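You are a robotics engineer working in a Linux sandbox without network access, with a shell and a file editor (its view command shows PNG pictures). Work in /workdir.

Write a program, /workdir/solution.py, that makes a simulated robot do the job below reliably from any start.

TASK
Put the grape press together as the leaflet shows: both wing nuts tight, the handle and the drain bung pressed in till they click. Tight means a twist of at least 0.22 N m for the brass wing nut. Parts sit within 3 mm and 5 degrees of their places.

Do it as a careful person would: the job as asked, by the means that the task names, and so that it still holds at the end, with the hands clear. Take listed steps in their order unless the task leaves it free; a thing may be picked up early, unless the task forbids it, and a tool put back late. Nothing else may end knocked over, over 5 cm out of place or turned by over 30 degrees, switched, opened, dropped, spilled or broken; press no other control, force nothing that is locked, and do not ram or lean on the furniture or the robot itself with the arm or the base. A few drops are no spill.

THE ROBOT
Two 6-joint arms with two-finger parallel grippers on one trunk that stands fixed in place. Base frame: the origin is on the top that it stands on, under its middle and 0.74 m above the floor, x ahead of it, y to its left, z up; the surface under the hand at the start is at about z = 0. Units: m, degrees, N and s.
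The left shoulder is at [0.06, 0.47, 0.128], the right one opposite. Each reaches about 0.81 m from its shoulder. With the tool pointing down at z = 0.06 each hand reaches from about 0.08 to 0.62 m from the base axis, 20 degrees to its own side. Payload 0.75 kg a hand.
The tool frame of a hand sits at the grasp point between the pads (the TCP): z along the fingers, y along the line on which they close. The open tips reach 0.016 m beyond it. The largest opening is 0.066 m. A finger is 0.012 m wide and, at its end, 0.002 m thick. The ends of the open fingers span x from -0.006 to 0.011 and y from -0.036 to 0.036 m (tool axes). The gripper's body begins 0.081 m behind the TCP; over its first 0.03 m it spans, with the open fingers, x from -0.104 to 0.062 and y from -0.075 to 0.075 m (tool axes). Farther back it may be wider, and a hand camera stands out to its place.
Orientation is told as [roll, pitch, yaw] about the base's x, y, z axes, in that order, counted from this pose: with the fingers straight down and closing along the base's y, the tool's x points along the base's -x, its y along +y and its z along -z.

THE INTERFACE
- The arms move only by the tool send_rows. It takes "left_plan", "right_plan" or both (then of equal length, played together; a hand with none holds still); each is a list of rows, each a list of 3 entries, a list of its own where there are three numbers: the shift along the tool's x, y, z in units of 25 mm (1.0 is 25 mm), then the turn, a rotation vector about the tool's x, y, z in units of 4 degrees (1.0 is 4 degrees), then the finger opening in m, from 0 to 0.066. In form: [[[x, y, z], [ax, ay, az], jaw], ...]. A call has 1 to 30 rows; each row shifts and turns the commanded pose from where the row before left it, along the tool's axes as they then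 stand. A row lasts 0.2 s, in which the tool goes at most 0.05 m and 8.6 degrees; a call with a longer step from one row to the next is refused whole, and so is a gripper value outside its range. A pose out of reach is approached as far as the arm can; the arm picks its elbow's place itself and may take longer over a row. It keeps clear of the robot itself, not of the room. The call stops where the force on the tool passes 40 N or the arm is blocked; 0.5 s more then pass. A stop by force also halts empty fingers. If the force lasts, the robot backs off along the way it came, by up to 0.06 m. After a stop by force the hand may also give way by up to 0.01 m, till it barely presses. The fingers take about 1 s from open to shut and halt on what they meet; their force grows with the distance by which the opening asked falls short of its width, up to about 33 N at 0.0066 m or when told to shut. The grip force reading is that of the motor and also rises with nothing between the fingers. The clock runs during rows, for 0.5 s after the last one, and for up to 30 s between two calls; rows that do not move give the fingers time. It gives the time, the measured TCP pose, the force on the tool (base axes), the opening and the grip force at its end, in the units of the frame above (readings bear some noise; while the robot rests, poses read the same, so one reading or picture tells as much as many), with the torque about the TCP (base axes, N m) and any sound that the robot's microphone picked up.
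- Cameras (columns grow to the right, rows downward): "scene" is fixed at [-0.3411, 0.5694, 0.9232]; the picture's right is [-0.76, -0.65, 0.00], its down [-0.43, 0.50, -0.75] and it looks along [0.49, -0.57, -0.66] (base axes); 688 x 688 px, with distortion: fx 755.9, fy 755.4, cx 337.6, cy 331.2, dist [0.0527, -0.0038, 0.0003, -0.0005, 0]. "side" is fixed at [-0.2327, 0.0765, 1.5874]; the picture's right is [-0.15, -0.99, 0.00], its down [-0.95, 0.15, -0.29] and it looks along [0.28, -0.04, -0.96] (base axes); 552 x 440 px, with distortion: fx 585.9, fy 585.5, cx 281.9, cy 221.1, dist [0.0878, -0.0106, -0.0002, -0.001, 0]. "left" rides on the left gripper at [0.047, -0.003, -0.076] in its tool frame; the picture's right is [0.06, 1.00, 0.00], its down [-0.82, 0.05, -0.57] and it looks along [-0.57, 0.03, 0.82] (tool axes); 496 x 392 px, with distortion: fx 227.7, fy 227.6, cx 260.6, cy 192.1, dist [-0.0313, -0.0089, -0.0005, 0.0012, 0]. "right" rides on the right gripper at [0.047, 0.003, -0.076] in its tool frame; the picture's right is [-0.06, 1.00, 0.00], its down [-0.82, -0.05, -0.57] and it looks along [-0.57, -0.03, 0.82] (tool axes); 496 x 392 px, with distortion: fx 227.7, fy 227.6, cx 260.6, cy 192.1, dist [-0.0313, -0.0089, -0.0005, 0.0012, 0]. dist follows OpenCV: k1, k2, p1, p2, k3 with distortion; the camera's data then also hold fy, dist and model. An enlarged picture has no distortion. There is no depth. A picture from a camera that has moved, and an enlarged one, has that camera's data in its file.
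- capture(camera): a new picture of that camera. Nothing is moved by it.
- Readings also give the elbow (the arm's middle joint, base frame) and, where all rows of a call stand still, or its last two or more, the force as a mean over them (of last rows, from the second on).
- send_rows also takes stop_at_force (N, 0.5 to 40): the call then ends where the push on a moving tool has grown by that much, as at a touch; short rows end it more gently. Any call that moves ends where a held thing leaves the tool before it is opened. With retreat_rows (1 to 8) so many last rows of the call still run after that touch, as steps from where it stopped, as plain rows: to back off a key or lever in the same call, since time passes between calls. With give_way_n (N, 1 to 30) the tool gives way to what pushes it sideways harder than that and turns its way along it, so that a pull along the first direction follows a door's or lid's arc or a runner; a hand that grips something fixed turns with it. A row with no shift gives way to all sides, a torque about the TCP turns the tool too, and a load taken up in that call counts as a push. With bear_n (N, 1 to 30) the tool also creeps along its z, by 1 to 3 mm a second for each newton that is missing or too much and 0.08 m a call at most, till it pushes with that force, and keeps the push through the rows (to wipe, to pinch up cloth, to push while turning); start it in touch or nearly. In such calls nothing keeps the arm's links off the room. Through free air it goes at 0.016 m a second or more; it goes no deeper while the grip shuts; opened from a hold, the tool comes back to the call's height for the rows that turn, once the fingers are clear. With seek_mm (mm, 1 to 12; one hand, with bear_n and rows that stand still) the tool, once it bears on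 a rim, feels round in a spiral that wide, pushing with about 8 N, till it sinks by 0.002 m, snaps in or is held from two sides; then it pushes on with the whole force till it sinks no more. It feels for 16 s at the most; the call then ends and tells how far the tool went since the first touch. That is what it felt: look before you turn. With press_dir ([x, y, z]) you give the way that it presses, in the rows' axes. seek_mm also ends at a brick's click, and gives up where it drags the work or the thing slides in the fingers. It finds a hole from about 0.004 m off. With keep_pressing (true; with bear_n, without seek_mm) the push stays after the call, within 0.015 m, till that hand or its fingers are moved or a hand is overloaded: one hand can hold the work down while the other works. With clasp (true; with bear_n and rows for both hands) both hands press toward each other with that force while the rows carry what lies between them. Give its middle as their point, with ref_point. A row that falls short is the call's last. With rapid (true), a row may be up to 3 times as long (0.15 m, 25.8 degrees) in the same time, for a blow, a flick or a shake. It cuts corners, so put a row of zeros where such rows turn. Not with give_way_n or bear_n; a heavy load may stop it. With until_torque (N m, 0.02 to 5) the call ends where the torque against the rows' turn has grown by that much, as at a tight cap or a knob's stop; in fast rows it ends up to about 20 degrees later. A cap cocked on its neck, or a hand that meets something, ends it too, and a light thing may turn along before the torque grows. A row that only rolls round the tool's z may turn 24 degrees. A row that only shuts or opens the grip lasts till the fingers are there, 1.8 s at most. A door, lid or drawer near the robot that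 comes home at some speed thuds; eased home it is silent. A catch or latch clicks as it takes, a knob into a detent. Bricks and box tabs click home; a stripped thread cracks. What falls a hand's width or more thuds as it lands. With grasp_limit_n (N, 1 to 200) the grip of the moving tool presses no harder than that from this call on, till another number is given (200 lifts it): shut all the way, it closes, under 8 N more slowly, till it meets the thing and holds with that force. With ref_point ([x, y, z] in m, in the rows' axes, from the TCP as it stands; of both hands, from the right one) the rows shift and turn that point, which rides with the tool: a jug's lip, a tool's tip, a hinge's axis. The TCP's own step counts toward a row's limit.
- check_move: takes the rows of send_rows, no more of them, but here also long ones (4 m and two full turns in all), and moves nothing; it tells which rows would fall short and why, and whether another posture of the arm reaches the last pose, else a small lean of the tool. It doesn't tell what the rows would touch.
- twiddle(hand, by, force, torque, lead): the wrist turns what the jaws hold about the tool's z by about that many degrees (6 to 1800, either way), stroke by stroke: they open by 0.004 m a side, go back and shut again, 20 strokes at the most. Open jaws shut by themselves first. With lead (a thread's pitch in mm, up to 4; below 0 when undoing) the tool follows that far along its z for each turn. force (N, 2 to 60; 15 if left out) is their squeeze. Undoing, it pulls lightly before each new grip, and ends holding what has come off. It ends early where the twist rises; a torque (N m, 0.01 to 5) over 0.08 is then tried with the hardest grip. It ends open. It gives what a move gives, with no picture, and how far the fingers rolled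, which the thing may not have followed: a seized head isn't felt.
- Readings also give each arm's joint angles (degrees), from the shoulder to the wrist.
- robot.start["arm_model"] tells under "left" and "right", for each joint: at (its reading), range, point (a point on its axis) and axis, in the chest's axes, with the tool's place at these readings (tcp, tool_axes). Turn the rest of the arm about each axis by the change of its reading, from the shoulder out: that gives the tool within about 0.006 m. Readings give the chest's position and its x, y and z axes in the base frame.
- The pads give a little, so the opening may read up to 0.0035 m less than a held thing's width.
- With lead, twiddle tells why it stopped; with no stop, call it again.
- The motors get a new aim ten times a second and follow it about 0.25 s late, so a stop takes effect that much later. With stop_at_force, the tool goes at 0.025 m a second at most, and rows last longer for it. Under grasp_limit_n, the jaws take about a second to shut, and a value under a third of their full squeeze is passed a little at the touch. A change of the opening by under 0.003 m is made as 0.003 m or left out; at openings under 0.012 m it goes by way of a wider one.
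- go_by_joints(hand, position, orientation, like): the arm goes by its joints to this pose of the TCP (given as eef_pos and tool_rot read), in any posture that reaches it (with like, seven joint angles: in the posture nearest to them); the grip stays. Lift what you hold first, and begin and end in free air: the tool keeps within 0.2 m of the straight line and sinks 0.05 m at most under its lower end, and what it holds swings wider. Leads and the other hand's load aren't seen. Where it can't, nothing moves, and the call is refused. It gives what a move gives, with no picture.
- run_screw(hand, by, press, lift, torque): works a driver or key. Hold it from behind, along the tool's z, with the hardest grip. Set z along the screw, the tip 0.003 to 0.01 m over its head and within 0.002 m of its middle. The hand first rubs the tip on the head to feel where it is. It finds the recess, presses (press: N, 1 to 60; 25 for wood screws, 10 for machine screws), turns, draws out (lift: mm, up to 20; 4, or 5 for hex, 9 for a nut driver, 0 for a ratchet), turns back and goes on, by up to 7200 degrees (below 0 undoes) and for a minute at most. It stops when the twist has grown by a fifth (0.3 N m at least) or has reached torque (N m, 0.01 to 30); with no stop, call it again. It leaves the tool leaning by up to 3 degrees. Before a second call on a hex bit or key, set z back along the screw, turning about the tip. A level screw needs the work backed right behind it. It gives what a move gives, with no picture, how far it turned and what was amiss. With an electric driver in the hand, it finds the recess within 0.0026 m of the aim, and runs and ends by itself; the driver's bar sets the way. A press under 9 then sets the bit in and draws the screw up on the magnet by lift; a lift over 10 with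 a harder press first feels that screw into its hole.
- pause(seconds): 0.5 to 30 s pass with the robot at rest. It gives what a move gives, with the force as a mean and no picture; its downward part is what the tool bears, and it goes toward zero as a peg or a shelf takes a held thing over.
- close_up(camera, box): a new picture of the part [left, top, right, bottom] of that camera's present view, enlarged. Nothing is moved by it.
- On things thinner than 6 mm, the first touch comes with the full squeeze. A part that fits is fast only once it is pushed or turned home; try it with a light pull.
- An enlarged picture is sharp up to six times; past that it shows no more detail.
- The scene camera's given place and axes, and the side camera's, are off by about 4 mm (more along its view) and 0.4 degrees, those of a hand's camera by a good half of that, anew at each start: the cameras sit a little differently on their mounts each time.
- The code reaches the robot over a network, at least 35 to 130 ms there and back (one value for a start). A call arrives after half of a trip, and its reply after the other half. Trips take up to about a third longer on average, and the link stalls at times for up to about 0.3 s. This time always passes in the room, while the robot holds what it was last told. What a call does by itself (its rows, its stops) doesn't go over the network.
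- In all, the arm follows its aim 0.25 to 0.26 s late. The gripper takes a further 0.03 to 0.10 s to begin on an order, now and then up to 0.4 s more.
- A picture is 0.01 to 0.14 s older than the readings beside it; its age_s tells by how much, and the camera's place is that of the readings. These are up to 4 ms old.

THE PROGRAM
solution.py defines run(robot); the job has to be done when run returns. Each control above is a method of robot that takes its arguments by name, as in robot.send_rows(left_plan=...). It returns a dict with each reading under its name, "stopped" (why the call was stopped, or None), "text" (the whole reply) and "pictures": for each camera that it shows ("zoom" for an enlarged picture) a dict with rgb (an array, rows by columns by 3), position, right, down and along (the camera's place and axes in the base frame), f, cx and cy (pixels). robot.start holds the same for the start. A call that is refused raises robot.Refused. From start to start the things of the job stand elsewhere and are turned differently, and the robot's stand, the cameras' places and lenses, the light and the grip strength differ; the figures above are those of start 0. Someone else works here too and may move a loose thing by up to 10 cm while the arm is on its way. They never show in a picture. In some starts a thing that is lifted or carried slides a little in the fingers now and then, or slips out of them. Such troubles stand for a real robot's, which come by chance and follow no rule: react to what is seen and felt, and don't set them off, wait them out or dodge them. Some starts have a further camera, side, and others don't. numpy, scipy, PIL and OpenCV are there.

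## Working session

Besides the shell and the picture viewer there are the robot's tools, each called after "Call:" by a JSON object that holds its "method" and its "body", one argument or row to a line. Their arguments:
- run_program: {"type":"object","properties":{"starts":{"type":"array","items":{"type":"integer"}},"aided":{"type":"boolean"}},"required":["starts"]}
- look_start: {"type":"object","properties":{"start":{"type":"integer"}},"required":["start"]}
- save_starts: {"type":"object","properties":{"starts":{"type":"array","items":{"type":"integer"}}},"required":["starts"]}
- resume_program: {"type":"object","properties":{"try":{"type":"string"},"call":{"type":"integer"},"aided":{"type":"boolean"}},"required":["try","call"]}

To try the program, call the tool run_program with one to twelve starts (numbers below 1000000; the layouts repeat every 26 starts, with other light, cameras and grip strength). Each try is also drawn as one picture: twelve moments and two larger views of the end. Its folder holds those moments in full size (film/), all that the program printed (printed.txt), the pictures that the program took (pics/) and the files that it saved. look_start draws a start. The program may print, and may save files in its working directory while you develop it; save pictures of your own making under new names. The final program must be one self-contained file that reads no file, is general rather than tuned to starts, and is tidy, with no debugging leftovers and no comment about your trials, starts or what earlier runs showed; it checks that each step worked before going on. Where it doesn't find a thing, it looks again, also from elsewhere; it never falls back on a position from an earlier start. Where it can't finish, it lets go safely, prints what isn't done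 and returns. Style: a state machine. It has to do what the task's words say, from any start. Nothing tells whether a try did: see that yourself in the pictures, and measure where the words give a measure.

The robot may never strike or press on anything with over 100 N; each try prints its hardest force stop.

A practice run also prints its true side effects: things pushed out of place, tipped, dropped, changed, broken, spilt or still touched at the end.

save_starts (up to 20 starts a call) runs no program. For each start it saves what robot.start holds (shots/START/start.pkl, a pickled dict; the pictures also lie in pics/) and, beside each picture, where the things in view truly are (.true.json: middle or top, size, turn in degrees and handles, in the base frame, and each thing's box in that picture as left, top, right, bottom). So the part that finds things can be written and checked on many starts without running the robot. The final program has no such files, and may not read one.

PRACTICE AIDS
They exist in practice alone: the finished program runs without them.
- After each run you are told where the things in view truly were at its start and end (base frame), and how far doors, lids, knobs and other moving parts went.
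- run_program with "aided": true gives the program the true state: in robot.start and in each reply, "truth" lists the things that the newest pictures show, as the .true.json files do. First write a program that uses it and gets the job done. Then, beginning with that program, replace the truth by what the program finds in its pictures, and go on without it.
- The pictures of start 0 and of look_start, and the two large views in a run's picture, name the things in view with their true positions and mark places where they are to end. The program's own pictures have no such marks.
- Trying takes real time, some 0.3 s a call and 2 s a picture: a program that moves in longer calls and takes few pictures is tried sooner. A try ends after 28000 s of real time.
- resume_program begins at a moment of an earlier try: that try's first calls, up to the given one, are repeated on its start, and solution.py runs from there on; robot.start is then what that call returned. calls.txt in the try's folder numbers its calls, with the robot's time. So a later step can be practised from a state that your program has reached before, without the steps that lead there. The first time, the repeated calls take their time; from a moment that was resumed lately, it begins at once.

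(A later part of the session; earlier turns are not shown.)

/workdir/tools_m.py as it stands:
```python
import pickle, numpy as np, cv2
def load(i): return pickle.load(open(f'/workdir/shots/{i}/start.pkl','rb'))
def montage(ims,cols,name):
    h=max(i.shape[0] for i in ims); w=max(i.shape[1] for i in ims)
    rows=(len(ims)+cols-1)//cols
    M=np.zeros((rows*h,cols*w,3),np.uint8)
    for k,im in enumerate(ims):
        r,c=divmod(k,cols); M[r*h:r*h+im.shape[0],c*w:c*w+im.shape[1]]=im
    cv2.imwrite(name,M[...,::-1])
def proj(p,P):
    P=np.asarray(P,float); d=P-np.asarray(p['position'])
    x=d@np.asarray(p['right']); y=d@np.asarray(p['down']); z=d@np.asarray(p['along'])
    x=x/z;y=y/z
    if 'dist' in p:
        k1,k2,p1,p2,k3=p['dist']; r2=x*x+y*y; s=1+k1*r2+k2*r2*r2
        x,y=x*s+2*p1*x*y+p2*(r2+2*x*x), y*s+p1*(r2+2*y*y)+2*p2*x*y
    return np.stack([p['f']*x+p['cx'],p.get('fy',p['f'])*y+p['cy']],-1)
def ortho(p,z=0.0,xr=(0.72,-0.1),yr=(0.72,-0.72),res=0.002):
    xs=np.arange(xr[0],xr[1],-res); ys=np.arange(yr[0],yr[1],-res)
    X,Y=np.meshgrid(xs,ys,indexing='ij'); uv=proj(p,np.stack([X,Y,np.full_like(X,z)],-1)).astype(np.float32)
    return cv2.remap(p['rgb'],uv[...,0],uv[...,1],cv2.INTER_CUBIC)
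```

View /workdir/tmp/a.png

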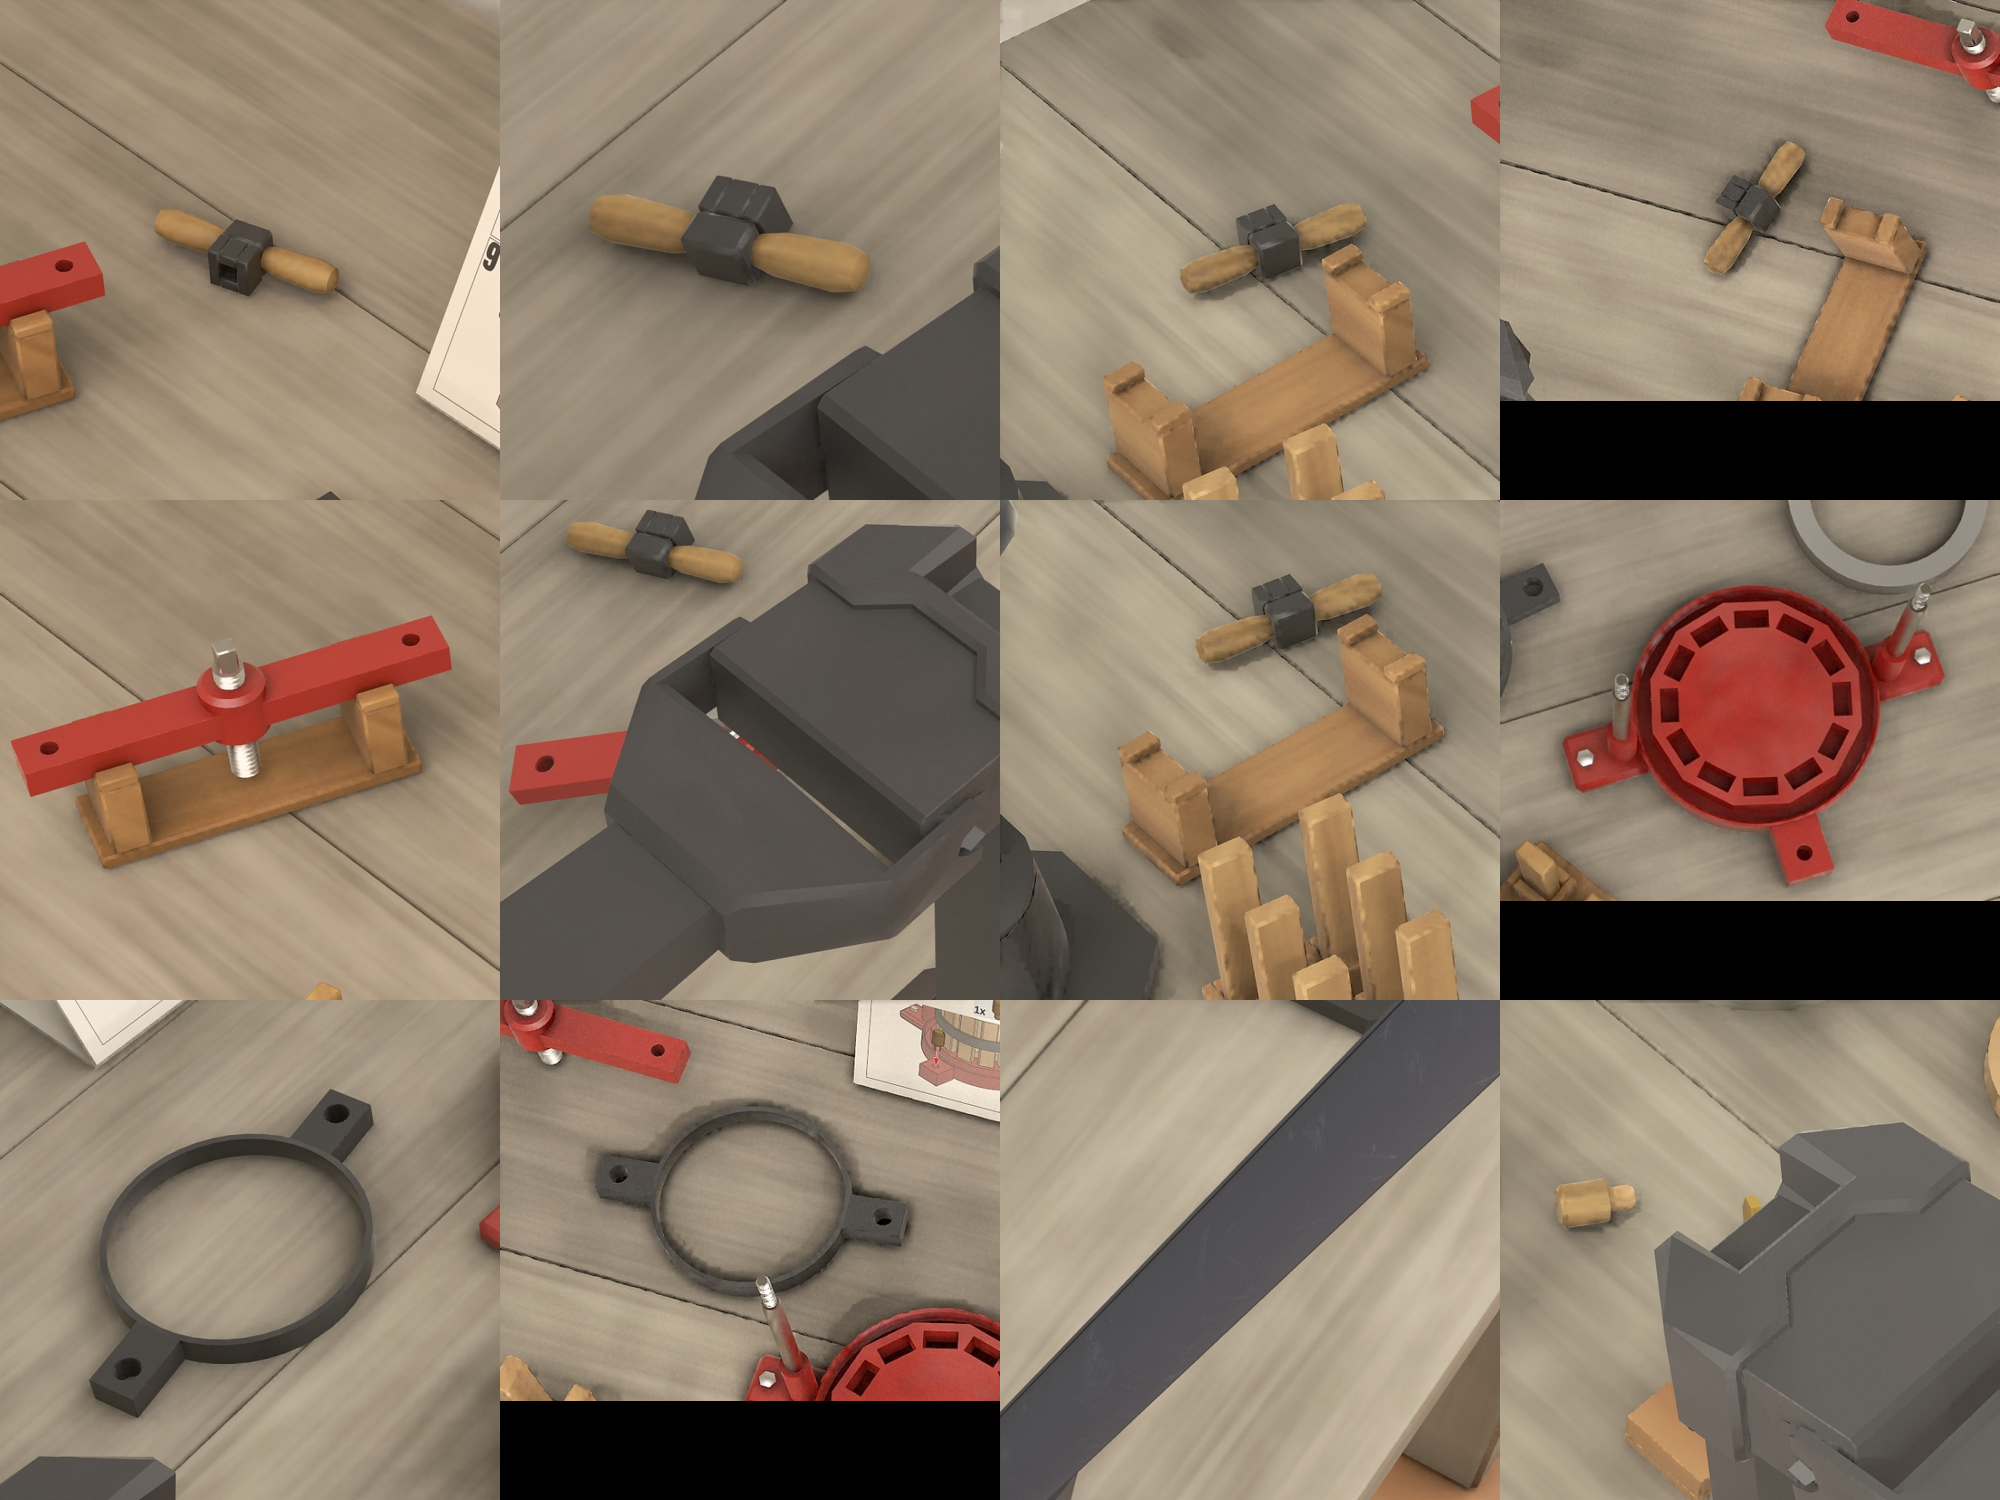

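```bash
cd /workdir; cat > src/a_geom.py <<'E'
"""Assembles the grape press with both arms.

The program is a state machine.  Every part is found by fitting a small mesh
model to the pictures.  The hand cameras' views of the bolted base calibrate
each arm, and a friction model of the joints lets it stop where it is wanted.
"""
import itertools
import math

import cv2
import numpy as np
from scipy.spatial import ConvexHull
from scipy.spatial.transform import Rotation

MM = 1e-3
DEG = math.pi / 180
UP = np.array([0.0, 0.0, 1.0])
HANDS = ("left", "right")


# ---------------------------------------------------------------- poses

def rot_x(a):
    c, s = math.cos(a), math.sin(a)
    return np.array([[1, 0, 0], [0, c, -s], [0, s, c]])


def rot_y(a):
    c, s = math.cos(a), math.sin(a)
    return np.array([[c, 0, s], [0, 1, 0], [-s, 0, c]])


def rot_z(a):
    c, s = math.cos(a), math.sin(a)
    return np.array([[c, -s, 0], [s, c, 0], [0, 0, 1]])


def turn(w):
    """Rotation matrix of a rotation vector."""
    x, y, z = w
    a = math.sqrt(x * x + y * y + z * z)
    K = np.array([[0, -z, y], [z, 0, -x], [-y, x, 0]])
    if a < 1e-9:
        return np.eye(3) + K
    return np.eye(3) + math.sin(a) / a * K + (1 - math.cos(a)) / (a * a) * K @ K


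def turn_vector(R):
    return Rotation.from_matrix(R).as_rotvec()


def pose(p=(0, 0, 0), R=None):
    T = np.eye(4)
    T[:3, 3] = p
    if R is not None:
        T[:3, :3] = R
    return T


def flat_pose(x, y, yaw=0.0, z=0.0):
    return pose((x, y, z), rot_z(yaw))


def inverse(T):
    return pose(-T[:3, :3].T @ T[:3, 3], T[:3, :3].T)


def place(T, points):
    return np.asarray(points, float) @ T[:3, :3].T + T[:3, 3]


def nudged(T, v):
    """T shifted by v[:3] and turned about its own origin by v[3:], in the outer axes."""
    return pose(T[:3, 3] + v[:3], turn(v[3:6]) @ T[:3, :3])


def offset(A, B):
    """The nudge that takes pose A to pose B."""
    return np.r_[B[:3, 3] - A[:3, 3], turn_vector(B[:3, :3] @ A[:3, :3].T)]


def shifted(T, d):
    return pose(T[:3, 3] + d, T[:3, :3])


def raised(T, dz):
    return shifted(T, UP * dz)


def yaw_of(T):
    return math.atan2(T[1, 0], T[0, 0])


def tilt_of(T):
    return math.acos(min(1.0, max(-1.0, T[2, 2])))


def wrap(a, period=2 * math.pi):
    return (a + period / 2) % period - period / 2


def norm(v):
    return float(np.linalg.norm(v))


def unit(v):
    return np.asarray(v, float) / max(norm(v), 1e-12)

E
cat > src/b_mesh.py <<'E'

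# ---------------------------------------------------------------- meshes

RED, OAK, BLACK, TIN, BRASS, STEEL = range(6)


class Mesh:
    """Triangles with their materials, and the edges that may show in a picture.

    An edge holds its two corners and the normals of the faces beside it.  The
    rim of a hole is an edge on a face, with the dark side to its left.
    """

    def __init__(self, corners, faces, material, edges=None, normals=None, rim=None, edge_material=None):
        self.corners = np.asarray(corners, float)
        self.faces = np.asarray(faces, int).reshape(-1, 3)
        self.material = np.broadcast_to(material, len(self.faces))
        if edges is None:
            edges, normals = self._find_edges()
            rim = np.zeros(len(edges), bool)
            edge_material = np.full(len(edges), material)
        self.edges, self.normals, self.rim, self.edge_material = edges, normals, rim, edge_material

    def _find_edges(self):
        a, b, c = (self.corners[self.faces[:, k]] for k in range(3))
        n = np.cross(b - a, c - a)
        n /= np.maximum(np.linalg.norm(n, axis=1, keepdims=True), 1e-18)
        left = {(f[k], f[(k + 1) % 3]): i for i, f in enumerate(self.faces.tolist()) for k in range(3)}
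        found = [(u, v, i, left[v, u]) for (u, v), i in left.items()
                 if u < v and (v, u) in left and n[i] @ n[left[v, u]] < 0.99999]
        found = np.array(found)
        return found[:, :2], n[found[:, 2:]]

    def moved(self, p=(0, 0, 0), R=np.eye(3)):
        return Mesh(self.corners @ R.T + p, self.faces, self.material, self.edges,
                    self.normals @ R.T, self.rim, self.edge_material)


def joined(*meshes):
    first = np.cumsum([0] + [len(m.corners) for m in meshes])
    return Mesh(np.vstack([m.corners for m in meshes]),
                np.vstack([m.faces + k for m, k in zip(meshes, first)]),
                np.concatenate([m.material for m in meshes]),
                np.vstack([m.edges + k for m, k in zip(meshes, first)]),
                np.vstack([m.normals for m in meshes]),
                np.concatenate([m.rim for m in meshes]),
                np.concatenate([m.edge_material for m in meshes]))


def hull(points, material):
    points = np.asarray(points, float)
    h = ConvexHull(points)
    faces = h.simplices.copy()
    a, b, c = (points[faces[:, k]] for k in range(3))
    inward = np.einsum("ij,ij->i", np.cross(b - a, c - a), h.equations[:, :3]) < 0
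    faces[inward] = faces[inward][:, ::-1]
    return Mesh(points, faces, material)


def loft(rings, material, closed=False):
    """A skin over equally long rings of points, each running anticlockwise."""
    n, count = len(rings[0]), len(rings)
    faces = []
    for r in range(count if closed else count - 1):
        lo, hi = r * n, (r + 1) % count * n
        for k in range(n):
            j = (k + 1) % n
            faces += [(lo + k, lo + j, hi + j), (lo + k, hi + j, hi + k)]
    if not closed:
        top = (count - 1) * n
        for k in range(1, n - 1):
            faces += [(0, k + 1, k), (top, top + k, top + k + 1)]
    return Mesh(np.vstack(rings), faces, material)


def circle(r, z, n=24, phase=0.0):
    a = phase + np.arange(n) * 2 * math.pi / n
    return np.stack([r * np.cos(a), r * np.sin(a), np.full(n, z)], 1)


def oblong(x, y, z, bevel=0.0):
    """An x by y rectangle at height z, its corners cut by the bevel."""
    x, y = x / 2, y / 2
    if not bevel:
        return np.array([(x, -y, z), (x, y, z), (-x, y, z), (-x, -y, z)])
    u, v = x - bevel, y - bevel
    return np.array([(x, -v, z), (x, v, z), (u, y, z), (-u, y, z), (-x, v, z), (-x, -v, z), (-u, -y, z), (u, -y, z)])


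def lathe(profile, material, n=24, closed=False, phase=0.0):
    return loft([circle(r, z, n, phase) for r, z in profile], material, closed)


def block(x, y, z0, z1, material, bevel=0.0):
    if not bevel:
        return loft([oblong(x, y, z0), oblong(x, y, z1)], material)
    b, small = bevel, (x - 2 * bevel, y - 2 * bevel)
    return loft([oblong(*small, z0, b / 20), oblong(x, y, z0 + b, b), oblong(x, y, z1 - b, b),
                 oblong(*small, z1, b / 20)], material)


def hole(ring, material):
    """The rim of a hole in a face that looks along +z."""
    n = len(ring)
    edges = np.stack([np.arange(n), (np.arange(n) + 1) % n], 1)
    return Mesh(ring, [], material, edges, np.tile(UP, (n, 2, 1)), np.ones(n, bool), np.full(n, material))


def in_mm(*meshes):
    m = joined(*meshes)
    m.corners = m.corners * MM
    return m

E
cat > dims.py <<'E'
# parametric models for measuring (mm)
from core import *
def base(d):
    P=[lathe([(d['R'],0),(d['R'],d['hR']),(d['Ri'],d['hR']),(d['Ri'],d['hg']),(60,d['hg']),(60,0)],RED,48,closed=True),
       lathe([(d['R12'],5),(d['R12'],d['h'])],RED,12)]
    for k in range(12):
        P.append(hole(oblong(d['st'],d['sw'],d['h']+.01)+[d['sr'],0,0],RED).moved(R=rot_z((15+30*k)*DEG)))
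    P.append(block(d['sp1']-79,d['spw'],d['spz0'],d['sph'],RED).moved((-(d['sp1']+79)/2,0,0)))
    P.append(hole(circle(d['dr'],d['sph']+.01,16)+[-d['dx'],0,0],RED))
    for s in(1,-1):
        P.append(block(d['fw'],d['f1']-70,0,d['fh'],RED,2.).moved((0,s*(d['f1']+70)/2,0)))
        P.append(lathe([(d['r0'],5),(d['r0'],d['h0'])],RED).moved((0,s*d['py'],0)))
        P.append(lathe([(d['r1'],d['h0']-5),(d['r1'],d['h1'])],STEEL,16).moved((0,s*d['py'],0)))
        P.append(lathe([(d['r2'],d['h1']-5),(d['r2'],d['h2']-1.5),(d['r2']-1.5,d['h2'])],STEEL,16).moved((0,s*d['py'],0)))
    return in_mm(*P)
D={}
D['base']=dict(R=81,Ri=78,hR=22,hg=10,R12=70,h=28,st=13.5,sw=24.5,sr=56.5,sp1=122,spw=32,spz0=0,sph=22,dr=5,dx=103,fw=40,f1=128,fh=10,r0=10,h0=65,r1=6,h1=165,r2=4,h2=195,py=92)
E
cat > src/d_vision.py <<'E'

# ---------------------------------------------------------------- pictures

class Picture:
    """A picture with its lens and the pose of its camera."""

    def __init__(self, data, camera=None, white=None):
        self.rgb = np.ascontiguousarray(data["rgb"])
        self.size = np.array(self.rgb.shape[1::-1])
        self.f = np.array([data["f"], data.get("fy", data["f"])])
        self.centre = np.array([data["cx"], data["cy"]])
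        self.dist = np.array(data["dist"], float) if "dist" in data else None
        if camera is None:
            axes = np.stack([data["right"], data["down"], data["along"]], 1)
            camera = pose(data["position"], Rotation.from_matrix(axes).as_matrix())
        self.camera = camera
        self.log = np.log(cv2.GaussianBlur(self.rgb.astype(np.float32), (0, 0), 0.7) + 12.0)
        if white is not None:
            self.log -= np.float32(white)

    def pixels(self, points):
        """Where points, given in the camera's axes, show."""
        xy = points[..., :2] / np.maximum(points[..., 2:], 1e-3)
        if self.dist is not None:
            k1, k2, p1, p2 = self.dist[:4]
            x, y = xy[..., 0], xy[..., 1]
            r2 = np.minimum(x * x + y * y, 2.5)
            s = 1 + k1 * r2 + k2 * r2 * r2
            xy = np.stack([x * s + 2 * p1 * x * y + p2 * (r2 + 2 * x * x),
                           y * s + p1 * (r2 + 2 * y * y) + 2 * p2 * x * y], -1)
        return xy * self.f + self.centre

    def project(self, points):
        return self.pixels(place(inverse(self.camera), points))

    def inside(self, uv, border=0.0):
        return np.all((uv >= border) & (uv <= self.size - 1 - border), axis=-1)


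def triangles_in_view(placed):
    """The faces of (mesh, pose in the camera) pairs that look at the camera."""
    found = [np.zeros((0, 3, 3))]
    for mesh, T in placed:
        tri = place(T, mesh.corners)[mesh.faces]
        facing = np.einsum("ij,ij->i", np.cross(tri[:, 1] - tri[:, 0], tri[:, 2] - tri[:, 0]), tri[:, 0]) < 0
        found.append(tri[facing & (tri[:, :, 2].max(1) > 0.005)])
    return np.concatenate(found)


def hidden(points, tri, gap=0.5 * MM):
    """Which points lie behind one of the triangles; all in the camera's axes."""
    out = np.zeros(len(points), bool)
    if not len(points) or not len(tri):
        return out
    uv = (points[:, :2] / points[:, 2:]).astype(np.float32)
    flat = (tri[:, :, :2] / np.maximum(tri[:, :, 2:], 1e-5)).astype(np.float32)
    lo, hi = flat.min(1), flat.max(1)
    near = np.all((lo <= uv.max(0)) & (hi >= uv.min(0)), axis=1)
    tri, lo, hi = tri[near], lo[near], hi[near]
    i, j = np.nonzero((uv[:, :1] >= lo[:, 0]) & (uv[:, :1] <= hi[:, 0]) & (uv[:, 1:] >= lo[:, 1]) & (uv[:, 1:] <= hi[:, 1]))
    sides = np.cross(tri, np.roll(tri, -1, axis=1))
    w = np.einsum("ijk,ik->ij", sides[j], points[i])
    volume = np.einsum("ij,ij->i", sides[:, 0], tri[:, 2])
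    within = np.all(w <= 0, axis=1)
    i, reach = i[within], volume[j[within]] / np.minimum(w[within].sum(1), -1e-30)
    out[i[(1 - reach) * np.linalg.norm(points[i], axis=1) > gap]] = True
    return out


class Outline:
    """Sample points on the edges of one mesh that a picture shows."""

    def __init__(self, picture, mesh, T, tri, spacing=4.0, limit=700):
        corners = place(T, mesh.corners)
        a, b = corners[mesh.edges[:, 0]], corners[mesh.edges[:, 1]]
        n = mesh.normals @ T[:3, :3].T
        facing = -np.einsum("ijk,ik->ij", n, a) / np.linalg.norm(a, axis=1, keepdims=True)
        front = facing > 0
        border = front[:, 0] != front[:, 1]
        crease = front.all(1) & (np.einsum("ij,ij->i", n[:, 0], n[:, 1]) < 0.8) & (facing.min(1) > 0.1)
        use = np.flatnonzero((border | crease | (mesh.rim & (facing[:, 0] > 0.15)))
                             & (np.minimum(a[:, 2], b[:, 2]) > 0.01))
        length = np.minimum(np.linalg.norm(picture.pixels(a[use]) - picture.pixels(b[use]), axis=1), 1500)
        ends = np.cumsum(length)
        total = ends[-1] if len(use) else 0.0
        spacing = max(spacing, total / (3 * limit))
        at = np.arange(spacing / 2, total, spacing)
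        k = np.searchsorted(ends, at)
        edge, share = use[k], 1 - (ends[k] - at) / length[k]
        points = a[edge] + share[:, None] * (b[edge] - a[edge])
        uv = picture.pixels(points)
        along = picture.pixels(points + 1e-3 * (b[edge] - a[edge])) - uv
        along /= np.maximum(np.linalg.norm(along, axis=1, keepdims=True), 1e-12)
        keep = np.flatnonzero(picture.inside(uv, 3))
        keep = keep[~hidden(points[keep], tri)]
        if len(keep) > limit:
            keep = keep[np.linspace(0, len(keep) - 1, limit).astype(int)]
        self.edge, self.share = edge[keep], share[keep]
        self.points = place(inverse(T), points[keep])
        self.rim, self.border = mesh.rim[self.edge], border[self.edge]
        self.material = mesh.edge_material[self.edge]
        own_side = np.where(front[self.edge, 0] & ~self.rim, 1.0, -1.0)
        self.normal = np.stack([-along[keep, 1], along[keep, 0]], 1) * own_side[:, None]

    def __len__(self):
        return len(self.points)


def likeness(log, material):
    return np.ones(log.shape[:-1], np.float32)


def edge_profiles(picture, outline, uv, reach):
    """How much each place within reach along each sample's normal looks like its edge."""
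    step = 0.5 if reach <= 8 else 1.0
    pad = int(2 / step)
    s = np.arange(-reach - 2, reach + 2.01, step, dtype=np.float32)
    n = outline.normal.astype(np.float32)
    line = uv.astype(np.float32)[:, None] + s[None, :, None] * n[:, None]
    along = np.stack([n[:, 1], -n[:, 0]], 1)[:, None]
    colour = sum(cv2.remap(picture.log, line + k * along, None, cv2.INTER_LINEAR, borderMode=cv2.BORDER_REPLICATE)
                 for k in (-1.2, 0.0, 1.2)) / 3
    half = pad // 2
    change = colour[:, pad + half:-half] - colour[:, half:-pad - half]
    grey = change.mean(2)
    strength = np.sqrt(grey ** 2 + 4 * ((change - grey[..., None]) ** 2).sum(2))
    strength = np.where(outline.rim[:, None], np.maximum(-grey, 0), strength)
    return s[pad:-pad], strength, likeness(colour[:, :-2 * pad], outline.material[:, None])


def edge_candidates(picture, outline, uv, reach, count=4):
    """The few best edge places of each sample, as offsets along its normal with weights."""
    s, strength, like = edge_profiles(picture, outline, uv, reach)
    lo, mid, hi = strength[:, :-2], strength[:, 1:-1], strength[:, 2:]
    weight = np.where((mid >= lo) & (mid > hi), mid ** 2 / (mid ** 2 + 0.1 ** 2) * like[:, 1:-1], 0)
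    fine = s[1:-1] + (s[1] - s[0]) * 0.5 * (lo - hi) / np.minimum(lo - 2 * mid + hi, -1e-9)
    best = np.argsort(-weight, axis=1)[:, :count]
    weight = np.take_along_axis(weight, best, 1)
    return np.where(weight > 0, np.take_along_axis(fine, best, 1), 0), weight

E
cat > build.py <<'E'
import glob,sys
def text(skip=()):
    return ''.join(open(f).read() for f in sorted(glob.glob('/workdir/src/*.py')) if not any(s in f for s in skip))
if __name__=='__main__':
    t=text(); open('/workdir/core.py','w').write(t)
    if len(sys.argv)>1:
        extra='' if sys.argv[1]=='final' else open(sys.argv[1]).read()
        open('/workdir/solution.py','w').write(t+extra)
E
cat > dev.py <<'E'
from core import *
from tools_m import montage, load
import pickle
np.set_printoptions(precision=2,suppress=True,linewidth=200)
def overlay(pic,placed,scale=1,blockers=(),gamma=0.75,spacing=3.,crop=None):
    """placed: (mesh, T in camera)"""
    im=(255*(pic.rgb/255.)**gamma).astype(np.uint8)
    if scale!=1: im=cv2.resize(im,None,fx=scale,fy=scale,interpolation=cv2.INTER_CUBIC)
    tri=triangles_in_view(list(placed)+list(blockers)); al=[]
    for m,T in placed:
        o=Outline(pic,m,T,tri,spacing=spacing/scale,limit=4000)
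        uv=(pic.pixels(place(T,o.points))+.5)*scale-.5; al.append(uv)
        for u in np.round(uv).astype(int): cv2.circle(im,(int(u[0]),int(u[1])),0,(0,255,255),-1)
    if crop is not None:
        al=np.vstack(al)
        if len(al):
            lo=np.maximum(al.min(0)-crop,0).astype(int); hi=(al.max(0)+crop).astype(int); im=im[lo[1]:hi[1],lo[0]:hi[0]]
    return im
def fitsize(im,s): 
    k=s/max(im.shape[:2]); return cv2.resize(im,None,fx=k,fy=k,interpolation=cv2.INTER_AREA if k<1 else cv2.INTER_CUBIC)
def fit_dims(maker,d,free,views,sig=(12,8,5,3,2,1.5,1,1),verbose=True,dsig=5.):
    """views: list of [picture, T_world_obj(list), prior sigma(6)]; pose nudge per view"""
    d=dict(d); d0=dict(d); X=[np.zeros(6) for v in views]; nf=len(free)
    for sg in sig:
        m=maker(d); dm=[(maker({**d,k:d[k]+0.05}).corners-m.corners)/0.05 for k in free]
        rows=[]
        for i,(pic,T,pr) in enumerate(views):
            Ci=inverse(pic.camera); Tc=Ci@nudged(T,X[i]); o=Outline(pic,m,Tc,triangles_in_view([(m,Tc)]),limit=1500)
            if len(o)==0: continue
            uv=pic.pixels(place(Tc,o.points)); c,w=edge_candidates(pic,o,uv,int(max(3,2.5*sg)))
            J=np.zeros((len(o),nf+6*len(views)))
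            for k in range(nf):
                e=m.edges[o.edge]; dp=dm[k][e[:,0]]*(1-o.share[:,None])+dm[k][e[:,1]]*o.share[:,None]
                J[:,k]=((pic.pixels(place(Tc,o.points+dp*0.01))-uv)*o.normal).sum(1)/0.01
            for k in range(6):
                v=X[i].copy(); v[k]+=1e-5
                J[:,nf+6*i+k]=((pic.pixels(place(Ci@nudged(T,v),o.points))-uv)*o.normal).sum(1)/1e-5
            rows.append((J,c,w))
        J,c,w=(np.concatenate(a) for a in zip(*rows))
        P=np.r_[np.full(nf,1/dsig**2),np.concatenate([1/np.array(v[2])**2 for v in views])]; x0=np.r_[[d[k]-d0[k] for k in free],np.concatenate(X)]
        dx=np.zeros(len(P))
        for it in range(8):
            r=c-(J@dx)[:,None]; p=w*np.exp(-.5*(r/sg)**2); p/=p.sum(1,keepdims=True)+0.15; W=p.sum(1); t=(p*c).sum(1)
            H=J.T@(J*W[:,None])/(4*sg**2)+np.diag(P); dx=np.linalg.solve(H,J.T@t/(4*sg**2)-P*x0)
        for k,n in enumerate(free): d[n]+=dx[k]
        for i in range(len(views)): X[i]+=dx[nf+6*i:nf+6*i+6]
    sd=np.sqrt(np.diag(np.linalg.inv(H)))
    if verbose: print(', '.join(f'{n}={d[n]:.1f}({sd[k]:.1f})' for k,n in enumerate(free)),' inl %.2f'%W.mean())
    return d,[nudged(v[1],x) for v,x in zip(views,X)]
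E
python3 build.py; cat > tmp/f1.py <<'E'
import sys; sys.path.insert(0,'/workdir')
from dev import *; from dims import *
Z={k:pickle.load(open(f'runs/006_start{k}/z.pkl','rb')) for k in(5,8,23)}
views=[[Picture(Z[k][c,'base']),flat_pose(.29,y),[.01,.01,.005,.01,.01,.01]] for k,y in((5,-.1),(8,-.1),(23,.1)) for c in('scene','side')]
d,Ts=fit_dims(base,D['base'],[],views,sig=(20,16,12,8,5,3))
for v,T in zip(views,Ts): v[1]=T
d,Ts=fit_dims(base,D['base'],list(D['base']),views,sig=(8,8,6,5,4,3,3,2,1.5,1,1))
for T in Ts: print(T[:3,3]*1e3,turn_vector(T[:3,:3])/DEG)
montage([overlay(v[0],[(base(d),inverse(v[0].camera)@T)]) for v,T in list(zip(views,Ts))[:3]],3,'tmp/a.png')
E
python3 tmp/f1.py
```

```text
  inl 0.86
R=80.4(0.1), Ri=80.4(0.1), hR=20.8(0.2), hg=20.7(0.2), R12=71.8(0.1), h=30.6(0.1), st=12.0(0.1), sw=22.8(0.1), sr=57.3(0.1), sp1=120.6(0.2), spw=31.4(0.2), spz0=1.2(0.3), sph=22.5(0.2), dr=5.1(0.1), dx=104.8(0.2), fw=36.6(0.1), f1=129.0(0.2), fh=15.1(0.2), r0=9.5(0.1), h0=62.0(0.3), r1=5.9(0.0), h1=159.7(0.3), r2=1.4(0.1), h2=183.6(0.4), py=93.0(0.1)  inl 0.78
[ 281.4  -110.36   13.68] [-0.01  0.01  0.22]
[ 285.15 -102.52   17.21] [-0.69 -0.63 -0.36]
[293.99 -89.28  15.3 ] [ 0.13 -0.3   0.19]
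[287.29 -99.2   14.62] [-0.37 -0.39 -0.03]
[294.32  85.64  18.6 ] [-0.09 -0.21 -0.51]
[290.65  95.95  16.98] [ 0.33 -0.48  0.02]
```

View /workdir/tmp/a.png

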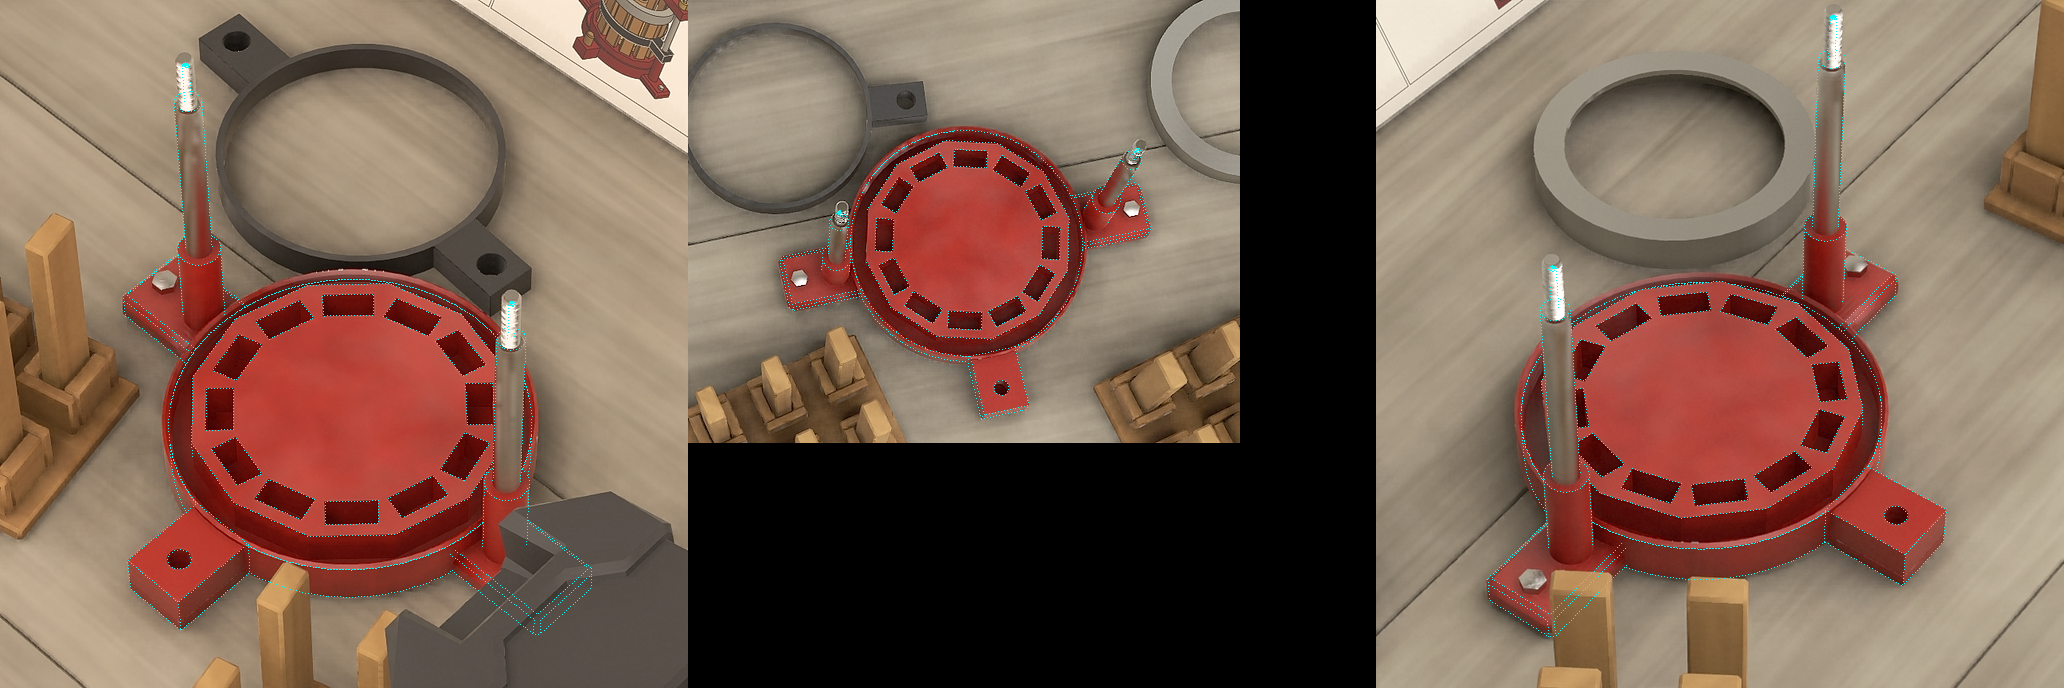

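```bash
cd /workdir; cat >> dims.py <<'E'
D['base']=dict(R=82,Ri=79.5,hR=22,hg=8,R12=72.7,h=31,st=12.2,sw=23.2,sr=58,sp1=122,spw=32,spz0=0,sph=23,dr=5.1,dx=106,fw=37,f1=131,fh=12,r0=9.6,h0=63,r1=6,h1=162,r2=4.5,h2=190,py=94)
def hoop(d):
    P=[lathe([(d['R'],0),(d['R'],d['h']),(d['Ri'],d['h']),(d['Ri'],0)],BLACK,48,closed=True)]
    for s in(1,-1):
        P.append(block(d['L']-68,d['w'],0,d['he'],BLACK).moved((s*(d['L']+68)/2,0,0)))
        P.append(hole(circle(d['r'],d['he']+.01,16)+[s*d['py'],0,0],BLACK))
    return in_mm(*P)
D['hoop']=dict(R=69.5,Ri=65.5,h=16,he=16,L=108,w=28,r=6.5,py=94)
def top(d):
    return in_mm(lathe([(d['R'],0),(d['R'],d['h']),(d['Ri'],d['h']),(d['Ri'],d['hf']),(65.5,d['hf']),(65.5,0)],TIN,48,closed=True))
D['top']=dict(R=69.5,h=19,Ri=53,hf=15)
def follower(d):
    return in_mm(lathe([(d['R']-1.5,0),(d['R'],1.5),(d['R'],d['h']-d['c']),(d['R']-d['c'],d['h'])],OAK,48),
      lathe([(d['r'],5),(d['r'],d['H']-d['c2']),(d['r']-d['c2'],d['H'])],OAK),lathe([(d['rs'],80),(d['rs'],d['Hs'])],STEEL))
D['follower']=dict(R=50.5,h=14,c=1.5,r=15,H=83,c2=2,rs=11,Hs=84)
def beam(d):
    P=[block(d['L'],d['w'],d['z0'],d['z1'],RED),lathe([(d['rb'],d['b0']),(d['rb'],d['b1']),(d['rc'],d['b2'])],RED),
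       lathe([(d['rs'],0),(d['rs'],d['s1'])],STEEL,16),block(d['sq'],d['sq'],60,d['H'],STEEL,1.)]
    for s in(1,-1): P.append(hole(circle(d['r'],d['z1']+.01,16)+[s*d['py'],0,0],RED))
    return in_mm(*P)
D['beam']=dict(L=220,w=26,z0=35,z1=53,rb=17,b0=31,b1=59,rc=13,b2=63,rs=7,s1=72,sq=11,H=87,r=4.7,py=94)
def rack(d):
    P=[block(d['L'],d['W'],0,d['h'],OAK)]
    for x in(-1,0,1):
        for y in(-.5,.5):
            c=(x*46,y*52,0)
            P+=[block(d['st'],d['sw'],8,d['H'],OAK,1.5).moved(c),block(d['bt'],d['bw'],4,d['bh'],OAK).moved(c)]
    return in_mm(*P)
D['rack']=dict(L=130,W=98,h=8,st=12,sw=23,H=123,bt=28,bw=39,bh=33)
def handle(d):  # x along grips, socket towards -z, origin on the grips' axis
    P=[block(d['hx'],d['hy'],-d['h0'],d['h1'],BLACK,2.5),block(d['sx'],d['sy'],-d['s0'],-d['h0']+2,BLACK)]
    g=lathe([(d['r0'],8),(d['r1'],d['x1']),(d['r2'],d['x2']),(d['r3'],d['x3'])],OAK,16)
    P+=[g.moved(R=rot_y(90*DEG)),g.moved(R=rot_y(-90*DEG)),hole(oblong(d['q'],d['q'],d['s0']+.01),BLACK).moved(R=rot_x(math.pi))]
    return in_mm(*P)
D['handle']=dict(hx=24,hy=24,h0=10,h1=10,sx=22,sy=22,s0=25,r0=7,r1=9,x1=35,r2=8,x2=50,r3=5,x3=55,q=11)
def nut(d):
    P=[lathe([(d['R'],0),(d['R'],d['h']),(d['Rt'],d['ht'])],BRASS),hole(circle(d['r'],d['ht']+.01,12),BRASS)]
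    for s in(1,-1):
        pr=[(7,d['z0']),(d['x1'],d['z1']),(d['x2'],d['z2']),(d['x3'],d['z3']),(d['x4'],d['z3']),(7,d['z5'])]
        P.append(loft([np.array([(x,-z,-d['t']/2) for x,z in pr])[::-1],np.array([(x,-z,d['t']/2) for x,z in pr])[::-1]],BRASS).moved(R=rot_z(0 if s>0 else math.pi)@rot_x(-90*DEG)))
    return in_mm(*P)
D['nut']=dict(R=9.5,h=10,Rt=7,ht=12,r=4.2,z0=3,x1=15,z1=7,x2=20,z2=16,x3=19,z3=25,x4=13,z5=12,t=4.5)
def bung(d): # z along the axis, origin at the shoulder
    return in_mm(lathe([(d['R'],0),(d['R'],d['h']-d['c']),(d['R']-d['c'],d['h'])],OAK),lathe([(d['r']-1,-d['l']),(d['r'],-d['l']+1.5),(d['r'],2)],OAK,16))
D['bung']=dict(R=9,h=20,c=1.5,r=5,l=12)
def cradle(d):
    P=[block(d['L'],d['W'],0,d['h'],OAK)]
    for s in(1,-1):
        P.append(block(d['t'],d['w'],3,d['H'],OAK).moved((s*d['x'],0,0)))
        for u in(1,-1): P.append(block(d['t'],d['lw'],d['H']-3,d['H2'],OAK).moved((s*d['x'],u*(d['w']-d['lw'])/2,0)))
    return in_mm(*P)
D['cradle']=dict(L=164,W=52,h=6,t=20,w=44,H=48,x=66,lw=8,H2=54)
E
cat > tmp/f1.py <<'E'
import sys; sys.path.insert(0,'/workdir')
from dev import *; from dims import *
Z={k:pickle.load(open(f'runs/006_start{k}/z.pkl','rb')) for k in(5,8,23)}
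pr=[.01,.01,.001,.004,.004,.01]
views=[[Picture(Z[k][c,'base']),flat_pose(.29,y),pr] for k,y in((5,-.1),(8,-.1),(23,.1)) for c in('scene','side')]
d,Ts=fit_dims(base,D['base'],[],views,sig=(20,16,12,8,5,3),verbose=False)
for v,T in zip(views,Ts): v[1]=flat_pose(T[0,3],T[1,3])
d,Ts=fit_dims(base,D['base'],list(D['base']),views,sig=(4,3,2,2,1.5,1.5,1,1))
corr={}
for (k,y,c),v,T in zip([(k,y,c) for k,y in((5,-.1),(8,-.1),(23,.1)) for c in('scene','side')],views,Ts):
    print(T[:3,3]*1e3,turn_vector(T[:3,:3])/DEG); corr[k,c]=T[:2,3]-[.29,y]
ims=[]
def tr(k,n): return [t for t in Z[k]['truth'] if n in t['name']]
def go(maker,name,views,show=(0,),sig=(4,3,2,2,1.5,1.5,1,1)):
    d,Ts=fit_dims(maker,D[name],[],views,sig=(20,16,12,8,5,3),verbose=False)
    for v,T in zip(views,Ts): v[1]=shifted(v[1],(T-v[1])[:3,3]*[1,1,0])
    print(name); d,Ts=fit_dims(maker,D[name],list(D[name]),views,sig=sig)
    for i in show: ims.append(fitsize(overlay(views[i][0],[(maker(d),inverse(views[i][0].camera)@Ts[i])],crop=20),520))
def V(zn,tn,keys):
    out=[]
    for k,c in keys:
        t=tr(k,tn); p=np.mean([a['centre'] for a in t],0); z=t[0]['foot_top_z'][0]
        out.append([Picture(Z[k][c,zn]),flat_pose(*(p[:2]+corr[k,c]),t[0]['yaw']*DEG,z),pr])
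    return out
al=[(k,c) for k in(5,8,23) for c in('scene','side')]
go(hoop,'hoop',V('eared','eared',al),(0,))
go(top,'top',V('top','top',al),(2,))
for k in Z:
    for c in('scene','side'): Z[k][c,'beam']=Z[k][c,'press']
go(beam,'beam',V('beam','beam',[a for a in al if a!=(8,'scene')]),(0,3))
vs=[]
for k,c in al:
    for s,zn in((1,'rackL'),(-1,'rackR')):
        t=[a for a in tr(k,'stave') if a['centre'][1]*s>(0 if k!=5 else -.05*s)]; p=np.mean([a['centre'] for a in t],0)
        vs.append([Picture(Z[k][c,zn]),flat_pose(*(p[:2]+corr[k,c]),t[0]['yaw']*DEG),pr])
go(rack,'rack',vs,(0,4))
montage(ims,3,'tmp/a.png'); pickle.dump(corr,open('tmp/corr.pkl','wb'))
E
python3 tmp/f1.py
```

```text
R=81.5(0.1), Ri=81.4(0.1), hR=21.0(0.1), hg=7.8(0.2), R12=72.9(0.1), h=31.0(0.1), st=12.1(0.1), sw=23.2(0.1), sr=58.1(0.0), sp1=122.2(0.1), spw=31.9(0.2), spz0=1.2(0.3), sph=22.5(0.2), dr=5.1(0.1), dx=106.2(0.2), fw=36.9(0.1), f1=130.8(0.1), fh=15.4(0.2), r0=9.7(0.1), h0=62.8(0.2), r1=6.0(0.0), h1=160.1(0.3), r2=4.1(0.1), h2=189.2(0.3), py=94.2(0.1)  inl 0.78
[ 289.45 -102.16   -1.93] [-0.15  0.06  0.15]
[ 288.55 -104.89    0.47] [-0.19 -0.04 -0.37]
[301.27 -98.75   1.9 ] [ 0.11 -0.2   0.14]
[ 290.43 -101.28   -0.72] [ 0.03  0.09 -0.01]
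[304.38  96.99   0.94] [-0.08 -0.19 -0.51]
[295.93  98.88   0.54] [ 0.06 -0.17 -0.01]
hoop
R=69.5(0.0), Ri=65.9(0.0), h=16.0(0.1), he=15.8(0.1), L=108.0(0.1), w=25.7(0.1), r=6.8(0.1), py=94.2(0.1)  inl 0.78
top
R=69.6(0.0), h=18.8(0.1), Ri=54.6(0.0), hf=15.9(0.1)  inl 0.74
beam
L=220.1(0.2), w=25.8(0.1), z0=36.4(0.3), z1=51.8(0.3), rb=17.1(0.1), b0=32.1(0.4), b1=57.9(0.3), rc=14.1(0.1), b2=61.3(0.3), rs=7.9(0.1), s1=70.2(0.4), sq=10.4(0.1), H=84.5(0.3), r=4.5(0.1), py=94.3(0.2)  inl 0.83
rack
L=136.2(0.1), W=96.9(0.1), h=4.2(0.1), st=12.3(0.0), sw=23.3(0.0), H=121.2(0.1), bt=29.7(0.0), bw=36.8(0.0), bh=27.8(0.1)  inl 0.71
```

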